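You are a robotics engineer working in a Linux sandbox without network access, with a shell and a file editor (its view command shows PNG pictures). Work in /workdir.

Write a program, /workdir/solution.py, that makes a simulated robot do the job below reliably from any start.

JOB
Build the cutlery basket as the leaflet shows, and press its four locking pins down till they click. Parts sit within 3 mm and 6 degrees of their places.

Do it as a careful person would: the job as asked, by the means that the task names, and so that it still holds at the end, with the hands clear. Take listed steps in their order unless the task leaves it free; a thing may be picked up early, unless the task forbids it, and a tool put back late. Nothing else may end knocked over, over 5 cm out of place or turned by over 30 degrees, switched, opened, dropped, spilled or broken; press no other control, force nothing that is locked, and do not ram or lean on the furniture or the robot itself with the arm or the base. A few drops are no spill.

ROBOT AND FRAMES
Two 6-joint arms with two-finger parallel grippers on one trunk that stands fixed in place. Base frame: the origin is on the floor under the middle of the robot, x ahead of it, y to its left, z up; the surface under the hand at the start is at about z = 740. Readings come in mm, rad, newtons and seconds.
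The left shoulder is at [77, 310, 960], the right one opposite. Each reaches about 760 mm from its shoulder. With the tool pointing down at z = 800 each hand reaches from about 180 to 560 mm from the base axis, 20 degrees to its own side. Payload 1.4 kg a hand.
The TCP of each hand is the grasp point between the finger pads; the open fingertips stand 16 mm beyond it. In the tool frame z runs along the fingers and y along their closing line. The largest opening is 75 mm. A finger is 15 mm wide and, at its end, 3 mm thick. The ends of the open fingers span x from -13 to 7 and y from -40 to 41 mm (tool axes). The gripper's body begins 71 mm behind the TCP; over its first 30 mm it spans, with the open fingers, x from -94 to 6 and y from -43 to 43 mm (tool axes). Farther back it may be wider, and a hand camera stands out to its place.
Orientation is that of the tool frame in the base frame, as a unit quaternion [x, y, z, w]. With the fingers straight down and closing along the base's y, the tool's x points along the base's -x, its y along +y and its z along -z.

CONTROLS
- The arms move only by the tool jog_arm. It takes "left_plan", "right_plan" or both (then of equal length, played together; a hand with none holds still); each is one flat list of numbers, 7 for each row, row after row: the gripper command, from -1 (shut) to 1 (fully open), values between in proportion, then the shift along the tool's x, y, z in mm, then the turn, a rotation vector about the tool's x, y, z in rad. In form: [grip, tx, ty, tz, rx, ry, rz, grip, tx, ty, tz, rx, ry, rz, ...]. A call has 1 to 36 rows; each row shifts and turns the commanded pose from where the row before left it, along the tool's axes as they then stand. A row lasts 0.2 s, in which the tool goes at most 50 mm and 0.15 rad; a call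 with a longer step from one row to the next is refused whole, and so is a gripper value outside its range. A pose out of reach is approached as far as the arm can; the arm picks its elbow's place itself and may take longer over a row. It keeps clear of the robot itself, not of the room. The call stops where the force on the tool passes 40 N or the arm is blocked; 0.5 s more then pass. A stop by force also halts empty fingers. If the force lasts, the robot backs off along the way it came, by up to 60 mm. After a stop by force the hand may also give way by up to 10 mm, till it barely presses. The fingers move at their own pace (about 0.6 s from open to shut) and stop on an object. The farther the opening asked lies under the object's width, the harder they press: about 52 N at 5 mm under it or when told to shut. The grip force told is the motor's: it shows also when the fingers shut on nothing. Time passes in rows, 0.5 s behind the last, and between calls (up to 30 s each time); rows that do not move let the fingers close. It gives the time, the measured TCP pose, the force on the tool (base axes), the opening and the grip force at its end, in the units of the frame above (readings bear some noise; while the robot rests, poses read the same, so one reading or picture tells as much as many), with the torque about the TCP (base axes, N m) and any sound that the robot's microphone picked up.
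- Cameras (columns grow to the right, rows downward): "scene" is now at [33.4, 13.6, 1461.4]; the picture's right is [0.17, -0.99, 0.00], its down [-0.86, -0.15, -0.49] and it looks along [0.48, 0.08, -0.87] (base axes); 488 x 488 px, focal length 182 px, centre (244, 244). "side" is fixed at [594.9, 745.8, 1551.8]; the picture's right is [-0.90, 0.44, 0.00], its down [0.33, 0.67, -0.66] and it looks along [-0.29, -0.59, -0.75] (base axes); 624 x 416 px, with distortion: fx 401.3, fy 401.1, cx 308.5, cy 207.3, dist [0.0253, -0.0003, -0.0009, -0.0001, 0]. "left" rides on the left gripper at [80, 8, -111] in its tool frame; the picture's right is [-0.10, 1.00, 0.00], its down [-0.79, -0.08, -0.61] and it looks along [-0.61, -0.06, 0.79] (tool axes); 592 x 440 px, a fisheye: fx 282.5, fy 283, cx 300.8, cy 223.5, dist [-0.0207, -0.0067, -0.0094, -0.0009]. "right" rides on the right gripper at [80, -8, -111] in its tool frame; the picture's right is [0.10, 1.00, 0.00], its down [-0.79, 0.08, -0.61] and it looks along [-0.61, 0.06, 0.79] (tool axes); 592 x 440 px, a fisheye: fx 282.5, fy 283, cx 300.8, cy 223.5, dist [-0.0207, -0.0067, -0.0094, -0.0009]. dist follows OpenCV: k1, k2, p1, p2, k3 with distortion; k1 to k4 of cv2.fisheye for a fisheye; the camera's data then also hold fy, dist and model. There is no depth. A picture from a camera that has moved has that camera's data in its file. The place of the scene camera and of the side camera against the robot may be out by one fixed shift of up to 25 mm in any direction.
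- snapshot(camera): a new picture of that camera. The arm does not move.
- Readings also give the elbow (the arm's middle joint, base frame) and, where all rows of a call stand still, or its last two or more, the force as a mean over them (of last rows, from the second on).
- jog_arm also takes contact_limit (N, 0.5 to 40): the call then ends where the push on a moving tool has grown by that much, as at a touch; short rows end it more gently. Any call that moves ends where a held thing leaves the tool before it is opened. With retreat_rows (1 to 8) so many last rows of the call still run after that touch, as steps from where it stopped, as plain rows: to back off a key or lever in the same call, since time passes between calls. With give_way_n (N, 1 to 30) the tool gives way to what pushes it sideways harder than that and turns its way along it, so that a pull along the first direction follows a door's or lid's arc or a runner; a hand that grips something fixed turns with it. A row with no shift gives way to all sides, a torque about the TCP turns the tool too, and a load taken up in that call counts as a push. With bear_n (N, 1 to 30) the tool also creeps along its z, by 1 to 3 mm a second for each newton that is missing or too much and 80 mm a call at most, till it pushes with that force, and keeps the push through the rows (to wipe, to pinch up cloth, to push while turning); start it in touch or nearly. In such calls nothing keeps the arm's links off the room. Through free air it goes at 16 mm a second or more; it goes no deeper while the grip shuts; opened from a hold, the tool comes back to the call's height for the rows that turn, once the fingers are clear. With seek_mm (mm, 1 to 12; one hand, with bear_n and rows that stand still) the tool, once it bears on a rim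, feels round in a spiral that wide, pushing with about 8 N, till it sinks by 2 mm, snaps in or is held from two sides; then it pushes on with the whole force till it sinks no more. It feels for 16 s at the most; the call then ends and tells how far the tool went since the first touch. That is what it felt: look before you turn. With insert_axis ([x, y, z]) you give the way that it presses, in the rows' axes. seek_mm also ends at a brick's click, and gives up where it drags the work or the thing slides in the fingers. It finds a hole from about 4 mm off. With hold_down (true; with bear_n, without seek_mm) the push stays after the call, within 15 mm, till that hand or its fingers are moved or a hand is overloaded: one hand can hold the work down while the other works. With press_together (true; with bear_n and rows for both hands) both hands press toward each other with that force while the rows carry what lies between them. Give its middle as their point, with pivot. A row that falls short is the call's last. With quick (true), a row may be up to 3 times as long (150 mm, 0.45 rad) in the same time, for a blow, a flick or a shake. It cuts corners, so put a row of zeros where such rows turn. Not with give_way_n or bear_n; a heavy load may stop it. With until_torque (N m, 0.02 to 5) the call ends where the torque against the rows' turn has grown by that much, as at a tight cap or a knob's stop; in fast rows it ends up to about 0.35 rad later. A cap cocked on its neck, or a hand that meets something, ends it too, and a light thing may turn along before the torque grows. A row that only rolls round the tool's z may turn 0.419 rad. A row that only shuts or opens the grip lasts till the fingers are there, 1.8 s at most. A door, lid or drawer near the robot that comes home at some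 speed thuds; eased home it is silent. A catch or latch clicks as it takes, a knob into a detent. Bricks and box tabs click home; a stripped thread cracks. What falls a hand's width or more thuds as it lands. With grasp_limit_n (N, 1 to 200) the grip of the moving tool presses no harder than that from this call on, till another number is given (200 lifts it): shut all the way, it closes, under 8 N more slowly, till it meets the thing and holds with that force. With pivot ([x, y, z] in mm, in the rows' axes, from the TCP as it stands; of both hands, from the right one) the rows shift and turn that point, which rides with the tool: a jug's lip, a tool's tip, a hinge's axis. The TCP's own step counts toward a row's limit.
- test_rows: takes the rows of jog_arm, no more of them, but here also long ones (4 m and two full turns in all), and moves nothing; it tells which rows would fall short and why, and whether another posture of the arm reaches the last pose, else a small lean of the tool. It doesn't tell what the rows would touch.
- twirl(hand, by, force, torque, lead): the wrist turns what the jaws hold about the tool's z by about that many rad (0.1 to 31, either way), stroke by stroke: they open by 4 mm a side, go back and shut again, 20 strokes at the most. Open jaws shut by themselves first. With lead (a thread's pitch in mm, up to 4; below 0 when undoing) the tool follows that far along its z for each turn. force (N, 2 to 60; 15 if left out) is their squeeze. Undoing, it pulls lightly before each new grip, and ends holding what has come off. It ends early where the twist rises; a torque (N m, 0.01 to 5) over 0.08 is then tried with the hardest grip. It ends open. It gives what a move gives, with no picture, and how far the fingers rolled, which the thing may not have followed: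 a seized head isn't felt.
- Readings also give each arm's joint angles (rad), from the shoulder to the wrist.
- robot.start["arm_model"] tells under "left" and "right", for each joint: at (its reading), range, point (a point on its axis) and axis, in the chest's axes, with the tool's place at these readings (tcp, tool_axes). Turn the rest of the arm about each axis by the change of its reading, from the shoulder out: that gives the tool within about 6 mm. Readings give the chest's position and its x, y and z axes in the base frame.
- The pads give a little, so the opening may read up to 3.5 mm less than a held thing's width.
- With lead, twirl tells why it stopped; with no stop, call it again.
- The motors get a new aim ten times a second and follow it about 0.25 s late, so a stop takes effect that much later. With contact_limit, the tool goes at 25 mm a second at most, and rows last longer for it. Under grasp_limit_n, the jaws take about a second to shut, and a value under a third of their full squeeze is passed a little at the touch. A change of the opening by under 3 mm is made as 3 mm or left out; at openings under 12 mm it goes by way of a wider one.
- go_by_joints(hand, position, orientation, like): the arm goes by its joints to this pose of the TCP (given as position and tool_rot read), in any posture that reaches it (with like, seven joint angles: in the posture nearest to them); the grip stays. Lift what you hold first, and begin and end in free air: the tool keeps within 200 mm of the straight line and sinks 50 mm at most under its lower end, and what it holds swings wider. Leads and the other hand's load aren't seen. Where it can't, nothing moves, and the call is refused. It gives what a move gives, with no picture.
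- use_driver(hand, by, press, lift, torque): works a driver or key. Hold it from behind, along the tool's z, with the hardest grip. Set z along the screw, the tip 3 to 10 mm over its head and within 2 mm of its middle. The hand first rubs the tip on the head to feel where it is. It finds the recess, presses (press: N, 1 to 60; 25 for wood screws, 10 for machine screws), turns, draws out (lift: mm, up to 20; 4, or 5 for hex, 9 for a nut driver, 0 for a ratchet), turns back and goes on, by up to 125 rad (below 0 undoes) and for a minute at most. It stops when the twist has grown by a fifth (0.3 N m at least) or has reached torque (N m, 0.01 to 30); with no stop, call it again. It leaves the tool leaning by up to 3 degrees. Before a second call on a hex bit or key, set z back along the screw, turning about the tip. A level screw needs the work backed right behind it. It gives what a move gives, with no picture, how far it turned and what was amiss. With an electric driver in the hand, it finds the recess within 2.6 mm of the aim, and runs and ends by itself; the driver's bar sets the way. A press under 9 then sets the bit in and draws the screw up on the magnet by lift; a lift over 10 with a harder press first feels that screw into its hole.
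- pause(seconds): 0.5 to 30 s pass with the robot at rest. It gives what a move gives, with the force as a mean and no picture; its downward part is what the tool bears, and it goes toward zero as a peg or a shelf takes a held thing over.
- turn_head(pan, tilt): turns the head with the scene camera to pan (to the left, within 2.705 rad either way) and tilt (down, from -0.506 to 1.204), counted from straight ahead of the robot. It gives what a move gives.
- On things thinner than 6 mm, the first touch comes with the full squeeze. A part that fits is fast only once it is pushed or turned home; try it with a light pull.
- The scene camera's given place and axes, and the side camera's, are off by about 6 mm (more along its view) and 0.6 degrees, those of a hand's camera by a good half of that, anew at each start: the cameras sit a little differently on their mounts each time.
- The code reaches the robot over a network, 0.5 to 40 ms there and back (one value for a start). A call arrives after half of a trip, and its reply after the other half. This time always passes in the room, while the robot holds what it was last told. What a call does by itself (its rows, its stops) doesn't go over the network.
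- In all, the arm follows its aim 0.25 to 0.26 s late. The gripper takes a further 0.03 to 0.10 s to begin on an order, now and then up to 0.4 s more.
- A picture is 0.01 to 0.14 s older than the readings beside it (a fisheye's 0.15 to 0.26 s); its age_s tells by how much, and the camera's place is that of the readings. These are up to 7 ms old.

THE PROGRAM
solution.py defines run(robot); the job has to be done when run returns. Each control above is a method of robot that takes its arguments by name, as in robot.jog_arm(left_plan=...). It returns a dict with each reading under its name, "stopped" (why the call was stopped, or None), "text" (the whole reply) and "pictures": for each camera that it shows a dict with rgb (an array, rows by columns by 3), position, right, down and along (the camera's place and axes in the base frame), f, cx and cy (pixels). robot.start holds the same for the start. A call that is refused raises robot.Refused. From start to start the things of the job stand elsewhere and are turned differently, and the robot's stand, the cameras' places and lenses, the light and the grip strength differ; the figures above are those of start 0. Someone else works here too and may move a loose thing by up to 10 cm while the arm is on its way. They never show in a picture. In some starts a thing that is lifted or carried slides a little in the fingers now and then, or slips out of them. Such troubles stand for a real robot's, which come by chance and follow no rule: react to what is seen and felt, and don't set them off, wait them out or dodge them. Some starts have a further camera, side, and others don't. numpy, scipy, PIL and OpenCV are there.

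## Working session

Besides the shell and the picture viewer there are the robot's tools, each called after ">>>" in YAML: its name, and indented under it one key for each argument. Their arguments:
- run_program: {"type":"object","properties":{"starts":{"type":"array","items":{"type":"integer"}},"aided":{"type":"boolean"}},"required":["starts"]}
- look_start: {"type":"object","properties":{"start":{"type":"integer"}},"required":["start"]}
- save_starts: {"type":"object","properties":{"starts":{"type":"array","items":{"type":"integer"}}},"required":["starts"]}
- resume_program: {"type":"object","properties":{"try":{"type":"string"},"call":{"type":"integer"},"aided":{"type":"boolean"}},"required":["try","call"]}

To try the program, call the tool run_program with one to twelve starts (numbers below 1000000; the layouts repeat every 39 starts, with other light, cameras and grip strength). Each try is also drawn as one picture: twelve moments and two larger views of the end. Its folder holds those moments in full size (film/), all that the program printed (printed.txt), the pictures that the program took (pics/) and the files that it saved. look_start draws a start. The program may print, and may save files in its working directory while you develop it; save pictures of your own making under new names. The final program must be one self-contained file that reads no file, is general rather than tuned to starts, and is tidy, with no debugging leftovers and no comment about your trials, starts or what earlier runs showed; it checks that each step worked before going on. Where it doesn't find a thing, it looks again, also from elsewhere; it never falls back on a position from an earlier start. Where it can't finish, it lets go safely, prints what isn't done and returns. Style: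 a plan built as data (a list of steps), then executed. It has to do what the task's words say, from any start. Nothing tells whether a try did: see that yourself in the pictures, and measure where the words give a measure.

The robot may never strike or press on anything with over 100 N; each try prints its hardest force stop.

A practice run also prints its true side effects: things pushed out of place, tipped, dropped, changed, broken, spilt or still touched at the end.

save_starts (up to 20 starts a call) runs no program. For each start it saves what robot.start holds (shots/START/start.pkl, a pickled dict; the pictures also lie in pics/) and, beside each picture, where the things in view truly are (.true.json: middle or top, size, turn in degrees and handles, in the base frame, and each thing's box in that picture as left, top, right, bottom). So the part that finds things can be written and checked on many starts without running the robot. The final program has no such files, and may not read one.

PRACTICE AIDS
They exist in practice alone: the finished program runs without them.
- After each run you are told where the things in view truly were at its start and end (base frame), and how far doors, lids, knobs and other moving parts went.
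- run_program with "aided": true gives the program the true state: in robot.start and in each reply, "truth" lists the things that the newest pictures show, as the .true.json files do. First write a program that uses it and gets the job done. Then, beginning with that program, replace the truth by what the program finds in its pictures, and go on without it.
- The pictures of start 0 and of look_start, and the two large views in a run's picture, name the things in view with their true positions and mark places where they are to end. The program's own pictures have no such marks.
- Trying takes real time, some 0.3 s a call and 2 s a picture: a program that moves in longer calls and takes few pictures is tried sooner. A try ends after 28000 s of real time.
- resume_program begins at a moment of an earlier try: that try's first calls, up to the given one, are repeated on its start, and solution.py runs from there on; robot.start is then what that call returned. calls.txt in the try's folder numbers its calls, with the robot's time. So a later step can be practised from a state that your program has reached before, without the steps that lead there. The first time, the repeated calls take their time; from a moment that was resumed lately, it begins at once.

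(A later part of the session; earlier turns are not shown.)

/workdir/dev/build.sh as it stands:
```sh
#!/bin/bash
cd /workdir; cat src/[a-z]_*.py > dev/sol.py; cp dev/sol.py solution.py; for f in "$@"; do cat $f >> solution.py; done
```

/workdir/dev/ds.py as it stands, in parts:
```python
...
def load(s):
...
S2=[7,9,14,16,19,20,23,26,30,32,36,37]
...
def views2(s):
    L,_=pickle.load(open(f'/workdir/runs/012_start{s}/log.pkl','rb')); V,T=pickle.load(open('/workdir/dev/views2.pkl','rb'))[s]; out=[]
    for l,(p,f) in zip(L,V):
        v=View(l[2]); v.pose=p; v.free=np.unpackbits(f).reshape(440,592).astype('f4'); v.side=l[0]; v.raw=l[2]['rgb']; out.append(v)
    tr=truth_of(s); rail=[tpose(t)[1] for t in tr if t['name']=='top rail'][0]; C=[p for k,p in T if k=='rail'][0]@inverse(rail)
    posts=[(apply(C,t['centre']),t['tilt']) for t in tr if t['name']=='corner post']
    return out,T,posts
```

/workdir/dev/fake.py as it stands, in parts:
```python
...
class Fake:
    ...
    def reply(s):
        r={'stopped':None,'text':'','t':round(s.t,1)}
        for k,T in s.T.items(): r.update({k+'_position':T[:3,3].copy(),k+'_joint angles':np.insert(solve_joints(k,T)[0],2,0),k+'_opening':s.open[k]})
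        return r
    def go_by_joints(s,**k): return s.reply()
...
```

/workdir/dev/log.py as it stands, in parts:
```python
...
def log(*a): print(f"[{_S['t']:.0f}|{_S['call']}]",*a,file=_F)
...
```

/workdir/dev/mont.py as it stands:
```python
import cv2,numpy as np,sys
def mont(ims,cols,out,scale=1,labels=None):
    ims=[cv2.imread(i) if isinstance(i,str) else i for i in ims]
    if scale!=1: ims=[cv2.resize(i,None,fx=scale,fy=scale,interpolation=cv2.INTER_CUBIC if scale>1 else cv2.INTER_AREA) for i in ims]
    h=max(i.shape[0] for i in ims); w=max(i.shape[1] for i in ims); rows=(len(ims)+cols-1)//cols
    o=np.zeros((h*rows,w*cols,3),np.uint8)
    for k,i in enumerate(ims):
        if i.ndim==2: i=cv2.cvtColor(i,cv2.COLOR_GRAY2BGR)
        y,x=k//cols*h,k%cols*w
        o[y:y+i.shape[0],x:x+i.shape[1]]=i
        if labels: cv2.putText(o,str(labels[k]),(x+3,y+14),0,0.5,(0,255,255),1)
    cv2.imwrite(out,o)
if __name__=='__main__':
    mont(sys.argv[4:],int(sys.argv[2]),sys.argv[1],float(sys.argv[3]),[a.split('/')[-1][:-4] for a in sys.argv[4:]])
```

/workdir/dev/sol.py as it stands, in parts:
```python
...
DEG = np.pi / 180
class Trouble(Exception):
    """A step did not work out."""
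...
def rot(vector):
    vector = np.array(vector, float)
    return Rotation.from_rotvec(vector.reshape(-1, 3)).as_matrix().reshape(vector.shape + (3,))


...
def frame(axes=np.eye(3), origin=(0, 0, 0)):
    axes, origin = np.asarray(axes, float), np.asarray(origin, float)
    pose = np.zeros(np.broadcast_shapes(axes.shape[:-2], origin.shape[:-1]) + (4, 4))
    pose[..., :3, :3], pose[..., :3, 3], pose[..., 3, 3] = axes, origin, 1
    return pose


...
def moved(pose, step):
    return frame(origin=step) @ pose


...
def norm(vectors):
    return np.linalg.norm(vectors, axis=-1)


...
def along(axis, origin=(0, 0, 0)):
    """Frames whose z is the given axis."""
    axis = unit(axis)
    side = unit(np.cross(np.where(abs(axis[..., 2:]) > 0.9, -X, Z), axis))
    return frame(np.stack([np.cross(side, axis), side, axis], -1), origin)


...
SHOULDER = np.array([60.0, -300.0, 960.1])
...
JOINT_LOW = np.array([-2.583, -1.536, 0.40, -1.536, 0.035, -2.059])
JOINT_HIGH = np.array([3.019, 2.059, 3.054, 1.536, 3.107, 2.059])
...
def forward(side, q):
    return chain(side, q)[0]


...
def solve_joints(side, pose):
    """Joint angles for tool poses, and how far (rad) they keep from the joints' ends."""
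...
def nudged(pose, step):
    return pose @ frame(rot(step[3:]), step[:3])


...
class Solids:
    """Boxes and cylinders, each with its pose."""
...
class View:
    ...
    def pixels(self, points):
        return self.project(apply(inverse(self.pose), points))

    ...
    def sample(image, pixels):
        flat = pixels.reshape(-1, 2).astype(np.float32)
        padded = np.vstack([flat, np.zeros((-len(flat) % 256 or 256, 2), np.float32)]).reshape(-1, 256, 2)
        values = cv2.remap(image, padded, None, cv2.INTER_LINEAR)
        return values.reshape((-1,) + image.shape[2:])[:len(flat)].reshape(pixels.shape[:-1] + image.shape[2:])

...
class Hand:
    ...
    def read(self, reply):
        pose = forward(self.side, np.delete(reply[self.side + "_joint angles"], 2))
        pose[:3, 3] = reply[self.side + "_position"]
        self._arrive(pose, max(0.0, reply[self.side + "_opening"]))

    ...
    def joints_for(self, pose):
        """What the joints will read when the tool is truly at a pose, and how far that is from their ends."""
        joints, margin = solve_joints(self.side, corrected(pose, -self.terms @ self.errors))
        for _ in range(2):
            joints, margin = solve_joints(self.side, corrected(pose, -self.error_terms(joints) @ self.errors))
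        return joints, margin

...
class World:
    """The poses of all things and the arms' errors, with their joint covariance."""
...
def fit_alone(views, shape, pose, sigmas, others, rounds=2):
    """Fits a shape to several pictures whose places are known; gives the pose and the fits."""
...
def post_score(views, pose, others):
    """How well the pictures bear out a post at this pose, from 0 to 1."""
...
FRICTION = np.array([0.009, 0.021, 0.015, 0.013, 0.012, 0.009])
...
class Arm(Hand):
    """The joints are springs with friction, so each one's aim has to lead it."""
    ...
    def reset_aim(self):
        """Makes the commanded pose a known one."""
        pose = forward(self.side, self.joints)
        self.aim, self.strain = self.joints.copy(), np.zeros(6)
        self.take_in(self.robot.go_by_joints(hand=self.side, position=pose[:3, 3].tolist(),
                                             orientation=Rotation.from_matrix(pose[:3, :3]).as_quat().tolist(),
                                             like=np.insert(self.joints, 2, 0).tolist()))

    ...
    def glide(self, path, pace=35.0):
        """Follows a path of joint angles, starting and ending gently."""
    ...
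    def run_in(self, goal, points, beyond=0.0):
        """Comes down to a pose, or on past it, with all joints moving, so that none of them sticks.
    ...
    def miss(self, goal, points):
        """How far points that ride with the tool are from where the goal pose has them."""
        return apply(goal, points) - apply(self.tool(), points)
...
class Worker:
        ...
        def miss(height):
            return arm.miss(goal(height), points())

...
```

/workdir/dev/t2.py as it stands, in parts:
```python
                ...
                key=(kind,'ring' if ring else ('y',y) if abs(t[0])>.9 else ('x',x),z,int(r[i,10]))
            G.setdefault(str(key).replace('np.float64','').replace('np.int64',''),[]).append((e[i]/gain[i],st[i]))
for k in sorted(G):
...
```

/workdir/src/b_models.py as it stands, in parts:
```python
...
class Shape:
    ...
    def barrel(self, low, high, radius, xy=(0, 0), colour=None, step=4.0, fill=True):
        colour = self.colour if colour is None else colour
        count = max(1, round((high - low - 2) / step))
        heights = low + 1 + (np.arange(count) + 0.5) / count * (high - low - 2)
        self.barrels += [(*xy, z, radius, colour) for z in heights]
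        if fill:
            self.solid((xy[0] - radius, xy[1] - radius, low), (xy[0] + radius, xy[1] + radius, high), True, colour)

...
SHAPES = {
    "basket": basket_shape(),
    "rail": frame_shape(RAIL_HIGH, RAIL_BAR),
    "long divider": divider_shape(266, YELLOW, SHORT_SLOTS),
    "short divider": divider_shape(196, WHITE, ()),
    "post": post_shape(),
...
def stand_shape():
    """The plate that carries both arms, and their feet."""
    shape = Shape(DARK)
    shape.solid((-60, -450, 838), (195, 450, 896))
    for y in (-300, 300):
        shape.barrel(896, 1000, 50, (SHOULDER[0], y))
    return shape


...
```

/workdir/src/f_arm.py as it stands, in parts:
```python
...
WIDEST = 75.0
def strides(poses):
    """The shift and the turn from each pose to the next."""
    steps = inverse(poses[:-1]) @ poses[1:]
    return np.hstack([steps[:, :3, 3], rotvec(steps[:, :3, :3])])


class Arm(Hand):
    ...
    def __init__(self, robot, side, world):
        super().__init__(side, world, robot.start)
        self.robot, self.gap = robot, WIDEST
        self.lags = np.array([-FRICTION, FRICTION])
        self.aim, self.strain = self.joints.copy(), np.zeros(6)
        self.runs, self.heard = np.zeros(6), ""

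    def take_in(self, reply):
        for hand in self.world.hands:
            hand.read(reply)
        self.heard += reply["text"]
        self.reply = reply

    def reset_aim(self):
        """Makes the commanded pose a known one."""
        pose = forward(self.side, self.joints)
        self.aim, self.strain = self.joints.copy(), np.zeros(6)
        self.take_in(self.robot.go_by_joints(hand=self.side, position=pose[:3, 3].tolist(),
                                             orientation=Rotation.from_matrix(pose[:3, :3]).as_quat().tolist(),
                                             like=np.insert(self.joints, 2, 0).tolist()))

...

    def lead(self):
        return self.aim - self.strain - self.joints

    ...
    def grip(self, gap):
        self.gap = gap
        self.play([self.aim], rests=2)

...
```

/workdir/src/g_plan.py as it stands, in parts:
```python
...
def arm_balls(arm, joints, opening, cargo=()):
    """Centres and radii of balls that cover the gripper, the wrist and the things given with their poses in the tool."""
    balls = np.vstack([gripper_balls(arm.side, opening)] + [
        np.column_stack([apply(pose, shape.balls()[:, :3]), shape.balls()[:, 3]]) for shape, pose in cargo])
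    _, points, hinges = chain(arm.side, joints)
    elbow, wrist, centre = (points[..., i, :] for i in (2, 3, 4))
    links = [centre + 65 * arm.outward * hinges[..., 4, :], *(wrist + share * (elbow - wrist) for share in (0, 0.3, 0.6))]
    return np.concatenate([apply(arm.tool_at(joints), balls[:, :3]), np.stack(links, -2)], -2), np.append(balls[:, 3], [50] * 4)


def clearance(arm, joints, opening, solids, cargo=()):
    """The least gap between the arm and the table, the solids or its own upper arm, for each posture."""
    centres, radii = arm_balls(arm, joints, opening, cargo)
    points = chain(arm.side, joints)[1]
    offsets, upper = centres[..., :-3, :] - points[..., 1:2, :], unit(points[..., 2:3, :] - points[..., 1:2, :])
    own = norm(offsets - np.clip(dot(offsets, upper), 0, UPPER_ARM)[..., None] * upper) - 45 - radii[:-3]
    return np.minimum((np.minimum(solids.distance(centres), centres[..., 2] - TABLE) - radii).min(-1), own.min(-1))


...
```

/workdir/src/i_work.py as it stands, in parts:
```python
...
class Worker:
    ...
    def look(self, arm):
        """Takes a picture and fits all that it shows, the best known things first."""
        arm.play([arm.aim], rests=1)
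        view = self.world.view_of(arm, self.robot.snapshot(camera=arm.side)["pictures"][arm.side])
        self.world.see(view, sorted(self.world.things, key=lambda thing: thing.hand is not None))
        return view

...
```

View /workdir/pics/a.png

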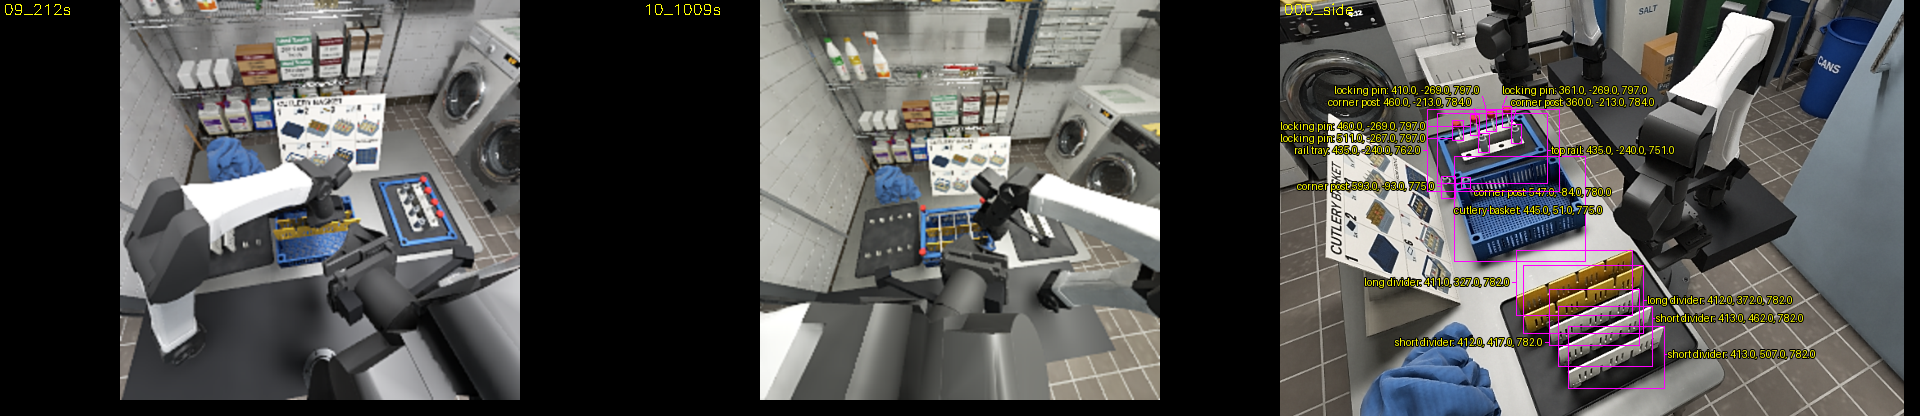

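```bash
cd /workdir; cat > dev/ex7.py <<'E'

import pickle,time
def pose(p,yaw=0,pitch=0,roll=0):
    return frame((Rotation.from_euler('z',yaw,degrees=True)*Rotation.from_euler('y',-pitch,degrees=True)*Rotation.from_euler('x',roll,degrees=True)).as_matrix()@np.diag([-1.,1,-1]),p)
def run(robot):
    global RUN_SHARES
    t0=time.time()
    w=World(); R=Arm(robot,'right',w); L=Arm(robot,'left',w); rng=np.random.default_rng(1); LOG=[]
    for A in (R,L): A.reset_aim()
    for k,(T,pts) in enumerate(((pose([380,-200,950],10,5),[[0,0,70.]]),(pose([500,-100,960],25,25),[[25,0,60.]]))):
        pts=np.array(pts); R.glide(np.linspace(R.joints,solve_joints('right',T)[0],20)[1:])
        for name,prof in (('ease',[.7,.4,.2,.08,0]),('lin4',np.linspace(1,0,5)[1:]),('lin6',np.linspace(1,0,7)[1:]),('lin10',np.linspace(1,0,11)[1:]),('tail',[.7,.45,.3,.2,.12,.06,.03,0])):
            RUN_SHARES=np.array(prof)
            for it in range(7):
                G=moved(T,rng.normal(0,.7,3)); R.lags=np.array([-FRICTION,FRICTION]); R.run_in(G,pts)
                LOG.append((k,name,R.miss(G,pts)[0],R.joints_for(G)[0]-R.joints,R.runs))
    pickle.dump(LOG,open('log.pkl','wb')); print(round(time.time()-t0),round(time.process_time()),R.reply['t'])
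E
dev/build.sh dev/ex7.py; cd dev; python3 - <<'E'
from ds import *
st=pickle.load(open('/workdir/shots/0/start.pkl','rb')); p=st['pictures']['scene']; p2=st['pictures']['side']
im=cv2.resize((255*(np.array(p['rgb'])[...,::-1]/255)**.6).astype('u1'),None,fx=1.5,fy=1.5); im2=cv2.resize((255*(np.array(p2['rgb'])[...,::-1]/255)**.6).astype('u1'),None,fx=1.5,fy=1.5)
for I,P in ((im,p),(im2,p2)):
  for z in (896,1000,1100,1200,1300):
    for a in range(0,360,20):
        v=np.array([40*np.cos(a*DEG),40*np.sin(a*DEG),z])-P['position']; d=v@P['along']
        if d>10: cv2.circle(I,(int(1.5*(P['cx']+P['f']*(v@P['right'])/d)),int(1.5*(P['cy']+P['f']*(v@P['down'])/d))),1,(0,255,0),-1)
mont([im,im2],2,'/workdir/pics/a.png')
E
```

```text
(no output)
```

View /workdir/pics/a.png

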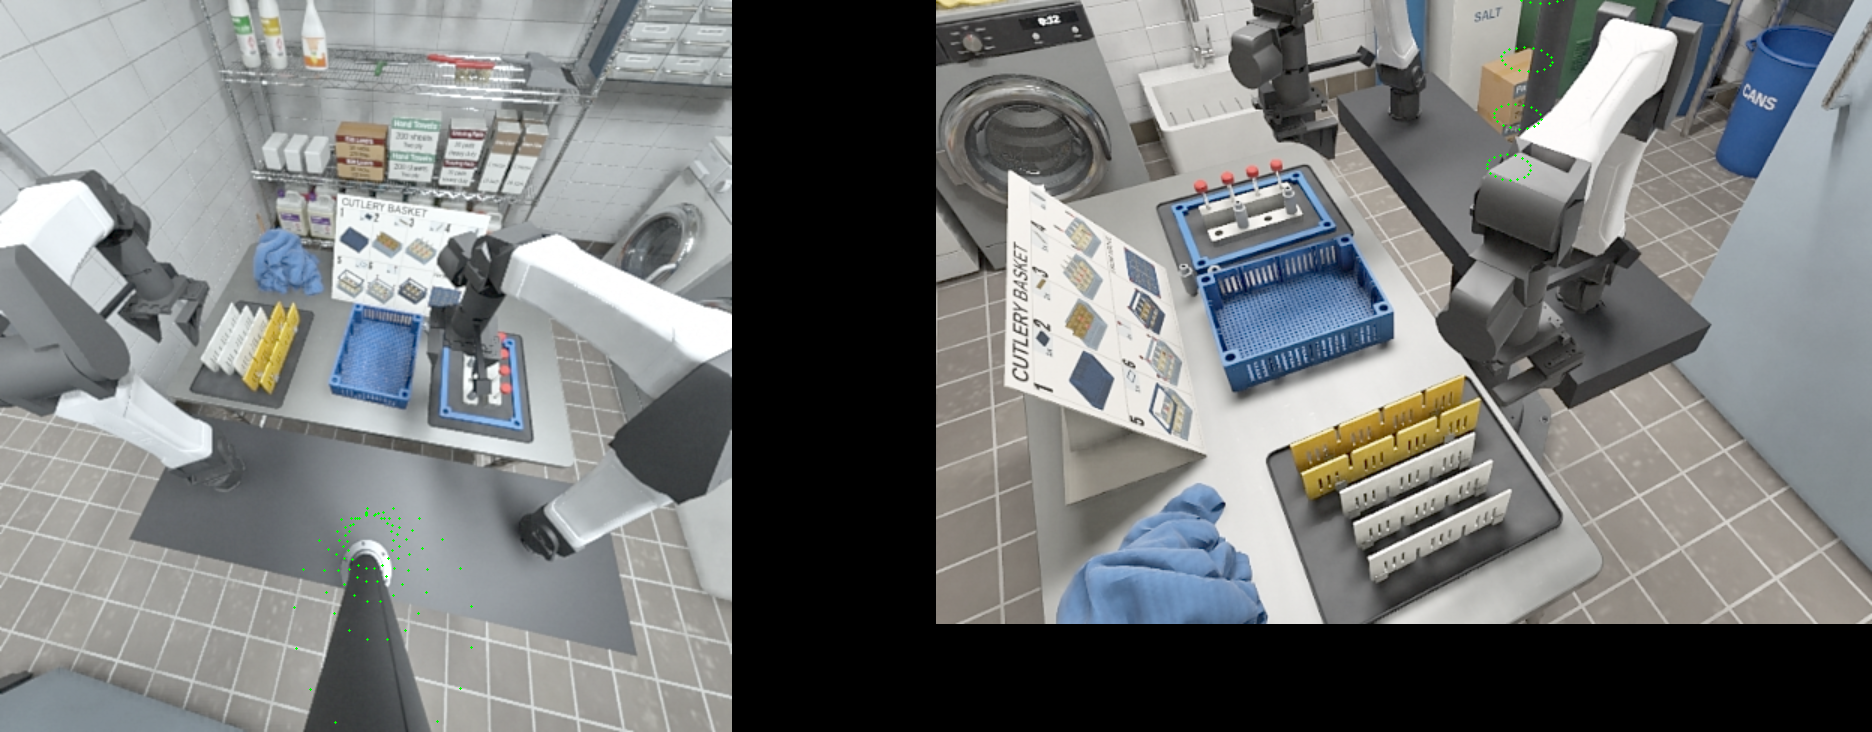

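>>> run_program:
  starts: [38,77,116,155]
  aided: true

```text
start 38: the program ran to its end; ended at 200 s after 74 calls; force stops 0; side effects: none; picture: runs/015_start38/film.png
truly, at the start (base frame, mm): cutlery basket middle [386.0, -84.0, 775.0], turned -76.0 degrees; long divider middle [406.0, 225.0, 782.0], turned 5.0 degrees; long divider middle [410.0, 180.0, 782.0], turned 5.0 degrees; short divider middle [395.0, 359.0, 782.0], turned 5.0 degrees; short divider middle [398.0, 314.0, 782.0], turned 5.0 degrees; short divider middle [402.0, 269.0, 782.0], turned 5.0 degrees; top rail middle [373.0, -431.0, 751.0], turned 0.0 degrees; corner post middle [298.0, -404.0, 784.0], turned -90.0 degrees; corner post middle [348.0, -404.0, 784.0], turned -90.0 degrees; corner post middle [398.0, -404.0, 784.0], turned -90.0 degrees; corner post middle [448.0, -405.0, 784.0], turned -90.0 degrees; locking pin middle [299.0, -456.0, 797.0], turned -90.0 degrees; locking pin middle [348.0, -458.0, 797.0], turned -90.0 degrees; locking pin middle [398.0, -457.0, 797.0], turned -90.0 degrees; locking pin middle [448.0, -459.0, 797.0], turned -90.0 degrees; divider tray middle [402.0, 269.0, 752.0], turned -85.0 degrees
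truly, at the end (base frame, mm): cutlery basket middle [386.0, -84.0, 775.0], turned -76.0 degrees; long divider middle [406.0, 225.0, 782.0], turned 5.0 degrees; long divider middle [410.0, 180.0, 782.0], turned 5.0 degrees; short divider middle [395.0, 359.0, 782.0], turned 5.0 degrees; short divider middle [398.0, 314.0, 782.0], turned 5.0 degrees; short divider middle [402.0, 269.0, 782.0], turned 5.0 degrees; top rail middle [373.0, -431.0, 751.0], turned 0.0 degrees; corner post middle [298.0, -404.0, 784.0], turned -90.0 degrees; corner post middle [348.0, -404.0, 784.0], turned -90.0 degrees; corner post middle [398.0, -404.0, 784.0], turned -90.0 degrees; corner post middle [448.0, -405.0, 784.0], turned -90.0 degrees; locking pin middle [299.0, -456.0, 797.0], turned -90.0 degrees; locking pin middle [348.0, -458.0, 797.0], turned -90.0 degrees; locking pin middle [398.0, -457.0, 797.0], turned -90.0 degrees; locking pin middle [448.0, -459.0, 797.0], turned -90.0 degrees; basket leaflet middle [700.0, -149.0, 873.0], turned -94.0 degrees
252 1 199.9

start 77: the program ran to its end; ended at 200 s after 74 calls; force stops 0; side effects: none; picture: runs/015_start77/film.png
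truly, at the start (base frame, mm): cutlery basket middle [386.0, -84.0, 775.0], turned -76.0 degrees; long divider middle [406.0, 225.0, 782.0], turned 5.0 degrees; long divider middle [410.0, 180.0, 782.0], turned 5.0 degrees; short divider middle [395.0, 359.0, 782.0], turned 5.0 degrees; short divider middle [398.0, 314.0, 782.0], turned 5.0 degrees; short divider middle [402.0, 269.0, 782.0], turned 5.0 degrees; top rail middle [373.0, -431.0, 751.0], turned 0.0 degrees; corner post middle [298.0, -404.0, 784.0], turned -90.0 degrees; corner post middle [348.0, -404.0, 784.0], turned -90.0 degrees; corner post middle [398.0, -404.0, 784.0], turned -90.0 degrees; corner post middle [448.0, -405.0, 784.0], turned -90.0 degrees; locking pin middle [299.0, -456.0, 797.0], turned -90.0 degrees; locking pin middle [348.0, -458.0, 797.0], turned -90.0 degrees; locking pin middle [398.0, -457.0, 797.0], turned -90.0 degrees; locking pin middle [448.0, -459.0, 797.0], turned -90.0 degrees; rail tray middle [373.0, -431.0, 762.0], turned -90.0 degrees
truly, at the end (base frame, mm): cutlery basket middle [386.0, -84.0, 775.0], turned -76.0 degrees; long divider middle [406.0, 225.0, 782.0], turned 5.0 degrees; long divider middle [410.0, 180.0, 782.0], turned 5.0 degrees; short divider middle [395.0, 359.0, 782.0], turned 5.0 degrees; short divider middle [398.0, 314.0, 782.0], turned 5.0 degrees; short divider middle [402.0, 269.0, 782.0], turned 5.0 degrees; top rail middle [373.0, -431.0, 751.0], turned 0.0 degrees; corner post middle [298.0, -404.0, 784.0], turned -90.0 degrees; corner post middle [348.0, -404.0, 784.0], turned -90.0 degrees; corner post middle [398.0, -404.0, 784.0], turned -90.0 degrees; corner post middle [448.0, -405.0, 784.0], turned -90.0 degrees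; locking pin middle [299.0, -456.0, 797.0], turned -90.0 degrees; locking pin middle [348.0, -458.0, 797.0], turned -90.0 degrees; locking pin middle [398.0, -457.0, 797.0], turned -90.0 degrees; locking pin middle [448.0, -459.0, 797.0], turned -90.0 degrees; basket leaflet middle [700.0, -149.0, 873.0], turned -94.0 degrees
255 1 200.0

start 116: the program ran to its end; ended at 201 s after 74 calls; force stops 0; side effects: none; picture: runs/015_start116/film.png
truly, at the start (base frame, mm): cutlery basket middle [386.0, -84.0, 775.0], turned -76.0 degrees; long divider middle [406.0, 225.0, 782.0], turned 5.0 degrees; long divider middle [410.0, 180.0, 782.0], turned 5.0 degrees; short divider middle [395.0, 359.0, 782.0], turned 5.0 degrees; short divider middle [398.0, 314.0, 782.0], turned 5.0 degrees; short divider middle [402.0, 269.0, 782.0], turned 5.0 degrees; top rail middle [373.0, -431.0, 751.0], turned 0.0 degrees; corner post middle [298.0, -404.0, 784.0], turned -90.0 degrees; corner post middle [348.0, -404.0, 784.0], turned -90.0 degrees; corner post middle [398.0, -404.0, 784.0], turned -90.0 degrees; corner post middle [448.0, -405.0, 784.0], turned -90.0 degrees; locking pin middle [299.0, -456.0, 797.0], turned -90.0 degrees; locking pin middle [348.0, -458.0, 797.0], turned -90.0 degrees; locking pin middle [398.0, -457.0, 797.0], turned -90.0 degrees; locking pin middle [448.0, -459.0, 797.0], turned -90.0 degrees; divider tray middle [402.0, 269.0, 752.0], turned -85.0 degrees
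truly, at the end (base frame, mm): cutlery basket middle [386.0, -84.0, 775.0], turned -76.0 degrees; long divider middle [406.0, 225.0, 782.0], turned 5.0 degrees; long divider middle [410.0, 180.0, 782.0], turned 5.0 degrees; short divider middle [395.0, 359.0, 782.0], turned 5.0 degrees; short divider middle [398.0, 314.0, 782.0], turned 5.0 degrees; short divider middle [402.0, 269.0, 782.0], turned 5.0 degrees; top rail middle [373.0, -431.0, 751.0], turned 0.0 degrees; corner post middle [298.0, -404.0, 784.0], turned -90.0 degrees; corner post middle [348.0, -404.0, 784.0], turned -90.0 degrees; corner post middle [398.0, -404.0, 784.0], turned -90.0 degrees; corner post middle [448.0, -405.0, 784.0], turned -90.0 degrees; locking pin middle [299.0, -456.0, 797.0], turned -90.0 degrees; locking pin middle [348.0, -458.0, 797.0], turned -90.0 degrees; locking pin middle [398.0, -457.0, 797.0], turned -90.0 degrees; locking pin middle [448.0, -459.0, 797.0], turned -90.0 degrees; basket leaflet middle [700.0, -149.0, 873.0], turned -94.0 degrees
261 1 200.8

start 155: the program ran to its end; ended at 199 s after 74 calls; force stops 0; side effects: none; picture: runs/015_start155/film.png
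truly, at the start (base frame, mm): cutlery basket middle [385.0, -84.0, 775.0], turned -76.0 degrees; long divider middle [406.0, 224.0, 782.0], turned 5.0 degrees; long divider middle [410.0, 180.0, 782.0], turned 5.0 degrees; short divider middle [395.0, 359.0, 782.0], turned 5.0 degrees; short divider middle [399.0, 314.0, 782.0], turned 5.0 degrees; short divider middle [402.0, 269.0, 782.0], turned 5.0 degrees; top rail middle [373.0, -431.0, 751.0], turned 0.0 degrees; corner post middle [298.0, -404.0, 784.0], turned -90.0 degrees; corner post middle [348.0, -404.0, 784.0], turned -90.0 degrees; corner post middle [398.0, -405.0, 784.0], turned -90.0 degrees; corner post middle [448.0, -405.0, 784.0], turned -90.0 degrees; locking pin middle [299.0, -456.0, 797.0], turned -90.0 degrees; locking pin middle [347.0, -458.0, 797.0], turned -90.0 degrees; locking pin middle [397.0, -457.0, 797.0], turned -90.0 degrees; locking pin middle [447.0, -459.0, 797.0], turned -90.0 degrees; divider tray middle [402.0, 269.0, 752.0], turned -85.0 degrees
truly, at the end (base frame, mm): cutlery basket middle [385.0, -84.0, 775.0], turned -76.0 degrees; long divider middle [406.0, 224.0, 782.0], turned 5.0 degrees; long divider middle [410.0, 180.0, 782.0], turned 5.0 degrees; short divider middle [395.0, 359.0, 782.0], turned 5.0 degrees; short divider middle [399.0, 314.0, 782.0], turned 5.0 degrees; short divider middle [402.0, 269.0, 782.0], turned 5.0 degrees; top rail middle [373.0, -431.0, 751.0], turned 0.0 degrees; corner post middle [298.0, -404.0, 784.0], turned -90.0 degrees; corner post middle [348.0, -404.0, 784.0], turned -90.0 degrees; corner post middle [398.0, -405.0, 784.0], turned -90.0 degrees; corner post middle [448.0, -405.0, 784.0], turned -90.0 degrees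; locking pin middle [299.0, -456.0, 797.0], turned -90.0 degrees; locking pin middle [347.0, -458.0, 797.0], turned -90.0 degrees; locking pin middle [397.0, -457.0, 797.0], turned -90.0 degrees; locking pin middle [447.0, -459.0, 797.0], turned -90.0 degrees; basket leaflet middle [700.0, -149.0, 873.0], turned -94.0 degrees
250 1 198.8
```

```bash
cd /workdir/dev; python3 - <<'E'
from ds import *
R={}
for s in (38,77,116,155):
    L=pickle.load(open(f'/workdir/runs/015_start{s}/log.pkl','rb'))
    for k in (0,1):
        for n in ('ease','lin4','lin6','lin10','tail'):
            l=[x for x in L if x[0]==k and x[1]==n][1:]
            m=np.array([x[2] for x in l]); e=np.array([x[3] for x in l])*1000
            R.setdefault((k,n),[]).append((m.mean(0),m.std(0,ddof=1),e.mean(0),e.std(0,ddof=1)))
np.set_printoptions(precision=1)
for k,v in R.items():
    rms=lambda i: np.sqrt(np.mean([x[i]**2 for x in v],0))
    print(k,'bias',rms(0),'sd',rms(1).round(2).tolist(),'jbias',np.mean([x[2] for x in v],0),np.std([x[2] for x in v],0),'jsd',rms(3))
print([x[4]*1000 for x in L[::35]])
print(np.array([x[3]*1000 for x in L[35:42]]).T)
E
```

```text
(0, 'ease') bias [0.4 0.1 1.3] sd [0.66, 0.38, 0.77] jbias [ 0.9 -2.8 -1.5  1.8  1.2 -0.1] [0.5 0.7 1.3 1.2 1.  0.8] jsd [1.5 3.  3.8 3.1 2.9 2.6]
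(0, 'lin4') bias [0.6 0.3 0.8] sd [0.68, 0.45, 0.69] jbias [ 0.8 -0.9 -2.1  0.7  1.   0.6] [0.2 1.1 1.9 0.8 0.5 0.3] jsd [1.5 3.1 5.1 4.1 2.4 1.7]
(0, 'lin6') bias [0.5 0.8 0.6] sd [0.62, 0.43, 0.8] jbias [ 1.3 -1.1 -0.9 -0.2 -0.8  1.4] [1.1 0.5 0.9 0.6 1.6 1.3] jsd [2.1 3.6 4.3 2.6 2.2 2.4]
(0, 'lin10') bias [0.3 1.2 1. ] sd [0.56, 0.46, 1.08] jbias [ 2.9  0.8  2.6 -4.7  1.   6.1] [0.5 0.6 1.  1.3 0.5 0.5] jsd [1.9 2.8 3.1 2.7 2.5 2.9]
(0, 'tail') bias [0.3 1.4 1.7] sd [0.46, 0.4, 0.49] jbias [ 4.5  2.   3.9 -5.7  2.3  7.9] [0.7 0.6 1.1 0.5 0.7 0.2] jsd [1.1 2.7 3.8 3.3 2.  1.5]
(1, 'ease') bias [0.8 1.  1.4] sd [0.31, 0.49, 1.29] jbias [  4.2  -2.1   9.9 -12.5   8.7   7.6] [0.5 2.  3.7 2.8 1.  0.6] jsd [1.3 2.7 3.4 3.1 1.9 2.1]
(1, 'lin4') bias [1.2 1.  1.3] sd [0.55, 0.53, 1.85] jbias [  3.9  -1.5   8.9 -12.8   8.4   7.3] [0.4 1.5 1.9 1.9 0.5 0.5] jsd [1.4 3.3 4.4 3.7 1.9 2.3]
(1, 'lin6') bias [1.2 1.2 0.9] sd [0.59, 0.5, 1.5] jbias [  4.2  -0.8   6.1 -10.8   8.8   8.8] [0.4 0.6 0.7 0.4 0.7 0.6] jsd [1.2 3.4 5.2 4.8 2.1 1.3]
(1, 'lin10') bias [0.2 2.1 1.7] sd [0.58, 0.77, 1.59] jbias [ 5.4  1.2  5.2 -8.   5.6  7.9] [0.4 1.1 1.1 1.  0.8 0.7] jsd [1.4 3.7 5.9 4.2 2.5 2.1]
(1, 'tail') bias [0.3 2.7 1.8] sd [0.45, 0.44, 1.88] jbias [  6.8  -0.8   8.9 -10.9   5.4   6.3] [0.5 1.1 2.2 1.4 0.6 0.9] jsd [1.5 3.2 6.4 6.  2.6 2. ]
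[array([ 12. , -20. , -76.7,  78.7,  20. ,  20. ]), array([ 12. ,  20. , -98.4,  86.8,  20. , -20. ])]
[[  3.7   2.5   4.8   2.7   4.6   3.    2.9]
 [ -6.3  -3.1  -2.8  -6.7  -4.   -3.2   3.2]
 [ 11.1   8.7   4.9  15.3   6.8  10.2   8.4]
 [-13.6 -11.3  -8.8 -16.3 -10.5 -12.7 -11.3]
 [  8.9   6.8   9.3   6.9   8.4   8.6   7.7]
 [  6.5   8.3   6.4   6.4   7.5   7.8   5.3]]
```

```bash
cd /workdir/dev; python3 - <<'E'
from ds import *
np.set_printoptions(precision=0,linewidth=400)
E=np.mean([[x[3]*1000 for x in pickle.load(open(f'/workdir/runs/015_start{s}/log.pkl','rb'))] for s in (38,77,116,155)],0)
for r in E.T: print(' '.join(f'{v:3.0f}' for v in r))
M=np.mean([[x[2] for x in pickle.load(open(f'/workdir/runs/015_start{s}/log.pkl','rb'))] for s in (38,77,116,155)],0)
for r in M.T: print(' '.join(f'{10*v:3.0f}' for v in r))
E
```

```text
  1   1   1   0   1   1   1   1   1   2   1   1   0   1   2  -1   2   2   1   1   2   3   1   2   3   4   5   3   4   4   4   4   5   4   6   4   4   4   5   4   5   3   4   5   3   4   3   4   3   3   4   4   3   5   4   5   5   4   4   6   5   6   7   6   7   5   7   7   8   7
 -0  -0  -6  -3  -2  -4  -2  -3  -2  -3  -2  -0   1   1   1  -1  -1  -0   1  -0  -5  -1   1  -1  -0   2  -0   3   1  -1   4   0   3   4   1  -5  -1  -4  -5  -3  -2   2  -2  -1  -1  -2  -2   1  -4  -2  -1  -5  -2  -0  -0   4  -2  -0  -1   0   5   4  -1   1  -1  -4   1   2  -4   1
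 -4  -5   2  -2  -1   0  -3  -1   1   1  -1  -4  -4  -4  -6  -0  -2  -2  -1  -3   3   1   1  -1   4   4   4   4   7   7   1   5   2   2   5  11  10   9  11  11   8  11   8  10   8   7  10  10   9   8   8  10   4   6   2   6   8  11   6   5   4   4   2   9  10  11   3  13   8   9
  5   5  -1   2   3   0   2   1  -1  -1   1   2   2   1   1  -1  -0   2  -1   0  -2  -2  -2  -3  -5  -5  -7  -7  -8  -8  -5  -7  -5  -4  -6 -13 -12 -11 -13 -14 -11 -13 -12 -13 -11 -12 -14 -13 -13 -12 -13 -14 -10 -10  -8 -10 -11 -12  -8  -9  -6  -6  -6 -11 -11 -13  -5 -14 -10 -11
  1   1   1   2   1   2   0   3   2   1  -1   1   1   1   1  -2   1  -0  -2  -0  -1   0  -1   0   0   3   2   1   2   2   3   2   2   2   4   8  10  10   9   8  10   7   9  11   8   8   8   8   8   7  10   8   8  10   7  10   9   5   7   6   5   5   5   3   7   2   6   5   7   5
 -1  -0   0  -0  -0   1  -1   1   0   1   0  -1   1   2   2   1   1  -0   2   2   2   5   3   5   7   6   9   7   9   7   8   8   7   8   9   7   7   8  10   6   8   6   9   8   5   7   9   7   7   6   9   9   7  10   8  10   9  10   9   8   7   8   6   7   5   7   8   5   6   6
 -5   0   2   3  -4   0   7   2   4   1   2   8   6   9  14   2   6  -0   2   9  -3   0  -1   9   2  -2   3   4  -3  -1   4  -1  -0  -1  -4   9   9   9   7   9   5   7  12   7  10  14  12   8  15  12  13  11  19   8  14   6   8  -1   4   4  -6  -5   4  -4  -2  -1  -4  -4  -2  -3
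  2   3   2  -3  -1  -0   3  -1  -1   6   5   1  -0   4  11   6   9   6  11   8  10  12   7  13  13   8  16  12  12  12  14  14  16  13  15   8   6   8  13  12  13   6   9  11   8  11  11  12   9  10  13  15  10  10  15  12  12  17  15  23  19  22  30  27  22  28  26  25  30  28
 11  12  14  15  10  11  13  13   4   8  10  11   6   8  11   4   7   7  -1   8   8   1  -7   6  -9 -18 -11 -19 -22 -15 -16 -14 -17 -18 -18  -2 -17  -4  -3 -10 -11 -34  -7 -16 -12  -6 -14 -28  -2 -10 -11  -0   2 -14   1 -31  -9 -25  -8 -11 -31 -29   3 -27 -19  -7 -10 -41  -3 -26
```

```bash
cd /workdir/dev; cat > t12.py <<'E'
from ds import *
from fake import *
import sol
exec(open('ex7.py').read().split('def run')[0])
E=np.mean([[x[3]*1000 for x in pickle.load(open(f'/workdir/runs/015_start{s}/log.pkl','rb'))] for s in (38,77,116,155)],0)
np.set_printoptions(precision=0,linewidth=400)
print(E.reshape(10,7,6).mean(1).T)
for dt,dr in ((1,3),(1,4),(2,4),(0,4)):
    class F(Fake):
        def jog_arm(s,**k):
            r=np.reshape(k['right_plan'],(-1,7)).copy(); r[:,1:4]=r[:,1:4].round(dt); r[:,4:]=r[:,4:].round(dr)
            return Fake.jog_arm(s,right_plan=r)
    robot=F(38); w=World(); R=Arm(robot,'right',w); rng=np.random.default_rng(1); D=[]
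    for k,(T,pts) in enumerate(((pose([380,-200,950],10,5),[[0,0,70.]]),(pose([500,-100,960],25,25),[[25,0,60.]]))):
        pts=np.array(pts); R.glide(np.linspace(R.joints,solve_joints('right',T)[0],20)[1:])
        for name,prof in (('ease',[.7,.4,.2,.08,0]),('lin4',np.linspace(1,0,5)[1:]),('lin6',np.linspace(1,0,7)[1:]),('lin10',np.linspace(1,0,11)[1:]),('tail',[.7,.45,.3,.2,.12,.06,.03,0])):
            sol.RUN_SHARES=np.array(prof)
            for it in range(7):
                G=moved(T,rng.normal(0,.7,3)); R.lags=np.array([-FRICTION,FRICTION]); R.run_in(G,pts); D.append(1000*(R.aim-R.joints))
    print(dt,dr); print(np.array(D).reshape(10,7,6).mean(1).T)
E
python3 t12.py
```

```text
[[  1.   1.   1.   3.   4.   4.   4.   4.   5.   7.]
 [ -2.  -1.  -1.   1.   2.  -3.  -2.  -1.   1.  -1.]
 [ -2.  -2.  -2.   2.   4.  10.   9.   6.   6.   9.]
 [  2.   1.  -0.  -4.  -6. -13. -13. -11.  -8. -11.]
 [  1.   1.  -1.   1.   2.   9.   9.   9.   6.   5.]
 [ -0.   1.   1.   6.   8.   8.   8.   8.   8.   6.]]
1 3
[[ -2.  -5.  -5.  -0.   6.   5.   5.   4.  -4.  -9.]
 [  0.   2.   8.  14.  12.  16.  18.  14.  19.  22.]
 [  2.   1.  -4.  -6.  -2.  -9. -11.  -4. -15. -21.]
 [ -2.  -3.   3.   6.   0.   6.   8.   0.  11.  18.]
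 [ -5. -12. -15.  -6.   5.  12.  14.   6. -23. -44.]
 [ -1.   1.  -4.   5.  15.  12.   9.   4.   5.  -0.]]
1 4
[[ -0.   0.   1.   2.   4.   4.   4.   4.   7.   9.]
 [  0.   3.   3.   3.   4.   1.   1.   2.   1.  -0.]
 [  1.  -1.   1.   6.   8.  12.  13.  11.  11.  12.]
 [ -1.  -1.  -3.  -9. -11. -13. -13. -13. -12. -12.]
 [ -0.   0.   0.   0.   1.   2.   2.   2.   4.   6.]
 [ -0.   1.   1.   2.   3.   3.   3.   3.   5.   6.]]
2 4
[[-0. -0. -0. -0.  0.  0.  0.  0.  1.  1.]
 [-0. -0. -0.  0.  0.  0. -0. -0. -0. -0.]
 [ 0.  1.  1.  1.  0.  1.  1.  2.  2.  1.]
 [-0. -0. -0. -0. -0. -1. -1. -1. -2. -1.]
 [-0.  0.  0.  0.  0. -0.  0.  0.  1.  3.]
 [-0.  0.  0.  0. -0. -0. -0. -0. -0. -1.]]
0 4
[[ -10.  -30.  -53.  -80.  -99.  -83.  -95. -108. -130. -151.]
 [  -1.    3.  -14.  -79. -140. -190. -171. -182. -109.  -49.]
 [  -6.    9.   65.  108.  130.  221.  165.  203.  134.   70.]
 [   7.  -12.  -51.  -28.   10.  -31.    6.  -21.  -26.  -22.]
 [  -1.   -2.   -3.   -5.   -6.  -37.  -42.  -47.  -56.  -64.]
 [ -10.  -29.  -53.  -80.  -99.  -75.  -86.  -97. -118. -137.]]
```

```bash
cd /workdir; python3 - <<'E'
p='src/f_arm.py'; s=open(p).read()
a=s.index("    def reset_aim"); b=s.index("    def lead(self")
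s=s[:a]+'''    def adopt(self):
        """The robot now aims at where the arm is."""
        self.aim, self.strain, self.command = self.joints.copy(), np.zeros(6), forward(self.side, self.joints)

    def reset_aim(self):
        self.adopt()
        self.take_in(self.robot.go_by_joints(hand=self.side, position=self.command[:3, 3].tolist(),
                                             orientation=Rotation.from_matrix(self.command[:3, :3]).as_quat().tolist(),
                                             like=np.insert(self.joints, 2, 0).tolist()))

    def play(self, aims, rests=1):
        """Sends joint aims as rows, rounded as the robot takes them."""
        aims = np.vstack([self.aim, np.clip(np.reshape(aims, (-1, 6)), JOINT_LOW + 0.01, JOINT_HIGH - 0.01)])
        steps = strides(forward(self.side, aims))
        parts = np.ceil(np.maximum(norm(steps[:, :3]) / 45, norm(steps[:, 3:]) / 0.135) + 1e-9).astype(int)
        rows = []
        for aim in (aim for a, b, n in zip(aims, aims[1:], parts) for aim in np.linspace(a, b, n + 1)[1:]):
            step = strides(np.array([self.command, forward(self.side, aim)]))[0]
            rows.append(np.append(step[:3].round(1), step[3:].round(4)))
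            self.command = nudged(self.command, rows[-1])
        rows = np.insert(np.reshape(rows + [np.zeros(6)] * rests, (-1, 6)), 0, 2 * self.gap / WIDEST - 1, axis=1)
        for first in range(0, len(rows), 36):
            self.take_in(self.robot.jog_arm(**{self.side + "_plan": rows[first:first + 36].ravel().tolist()}))
            if self.reply["stopped"]:
                self.adopt()
                raise Trouble(f"the {self.side} arm was {self.reply['stopped']}")
            if "out of reach" in self.reply["text"]:
                self.reset_aim()
                raise Trouble(f"the {self.side} arm fell short of its aim")
        self.aim = aims[-1]

'''+s[b:]
s=s.replace("        self.aim, self.strain = self.joints.copy(), np.zeros(6)\n        self.runs","        self.adopt()\n        self.runs")
s=s.replace("self.play([self.aim], rests=2)","self.play([], rests=2)")
open(p,'w').write(s)
p='src/b_models.py'; s=open(p).read()
s=s.replace('''"""The plate that carries both arms, and their feet."""''','''"""The plate that carries both arms, their feet, and the head's mast with room to spare."""''')
s=s.replace('''        shape.barrel(896, 1000, 50, (SHOULDER[0], y))
''','''        shape.barrel(896, 1000, 50, (SHOULDER[0], y))
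    shape.barrel(896, 1600, 75, (-35, 0))
''')
open(p,'w').write(s)
p='src/g_plan.py'; s=open(p).read()
s=s.replace("for share in (0, 0.3, 0.6))]","for share in (0, 0.3, 0.6, 0.9))]").replace("[50] * 4)","[50] * 5)").replace("centres[..., :-3, :]","centres[..., :-4, :]").replace("radii[:-3]","radii[:-4]")
open(p,'w').write(s)
p='src/i_work.py'; s=open(p).read()
s=s.replace("        arm.play([arm.aim], rests=1)\n","")
open(p,'w').write(s)
E
dev/build.sh; cd dev; cat > t13.py <<'E'
from ds import *
OUT={}
for s in S2:
    V,T,posts=views2(s); others=Solids([(SHAPES[k],p) for k,p in T]); OUT[s]=[]
    for c,tilt in posts:
        near=sorted((v for v in V if v.sample(v.free,v.pixels(c))>.5),key=lambda v:norm(v.pose[:3,3]-c))[:5]
        sc=[]
        for az in range(0,360,12) if tilt>5 else [0]:
            pose,_=fit_alone(near,SHAPES['post'],along(rot(Z*az*DEG)@rot(Y*tilt*DEG)@Z,c),np.array([1.5,1.5,2,.05,.05,1e-3]),others,1)
            sc.append((post_score(near,pose,others),pose))
        b=max(sc,key=lambda x:x[0]); OUT[s].append((b[1],b[0],tilt,abs(c[2]-784)<1.2 and tilt<4))
    print(s,[(round(x[1],2),x[2],'rack' if x[3] else '') for x in OUT[s]])
pickle.dump(OUT,open('posts2.pkl','wb'))
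E
python3 t13.py | sed 's/np.float64//g'
```

```text
7 [((0.67), 0, 'rack'), ((0.79), 116, ''), ((0.68), 90, ''), ((0.71), 0, 'rack')]
9 [((0.69), 121, ''), ((0.69), 116, ''), ((0.65), 90, ''), ((0.45), 52, '')]
14 [((0.76), 0, 'rack'), ((0.63), 90, ''), ((0.63), 0, 'rack'), ((0.48), 60, '')]
16 [((0.76), 0, 'rack'), ((0.57), 90, ''), ((0.72), 0, ''), ((0.64), 0, 'rack')]
19 [((0.64), 0, 'rack'), ((0.6), 0, ''), ((0.68), 0, ''), ((0.69), 0, '')]
20 [((0.69), 0, 'rack'), ((0.69), 0, 'rack'), ((0.59), 90, ''), ((0.65), 0, '')]
23 [((0.66), 0, 'rack'), ((0.63), 0, 'rack'), ((0.57), 0, ''), ((0.72), 90, '')]
26 [((0.68), 0, 'rack'), ((0.67), 0, 'rack'), ((0.59), 48, ''), ((0.67), 0, '')]
30 [((0.76), 0, 'rack'), ((0.57), 90, ''), ((0.62), 41, ''), ((0.73), 0, 'rack')]
32 [((0.66), 0, 'rack'), ((0.63), 0, ''), ((0.47), 71, ''), ((0.48), 71, '')]
36 [((0.73), 0, 'rack'), ((0.62), 90, ''), ((0.6), 90, ''), ((0.76), 115, '')]
37 [((0.74), 0, 'rack'), ((0.71), 101, ''), ((0.65), 0, ''), ((0.6), 90, '')]
```

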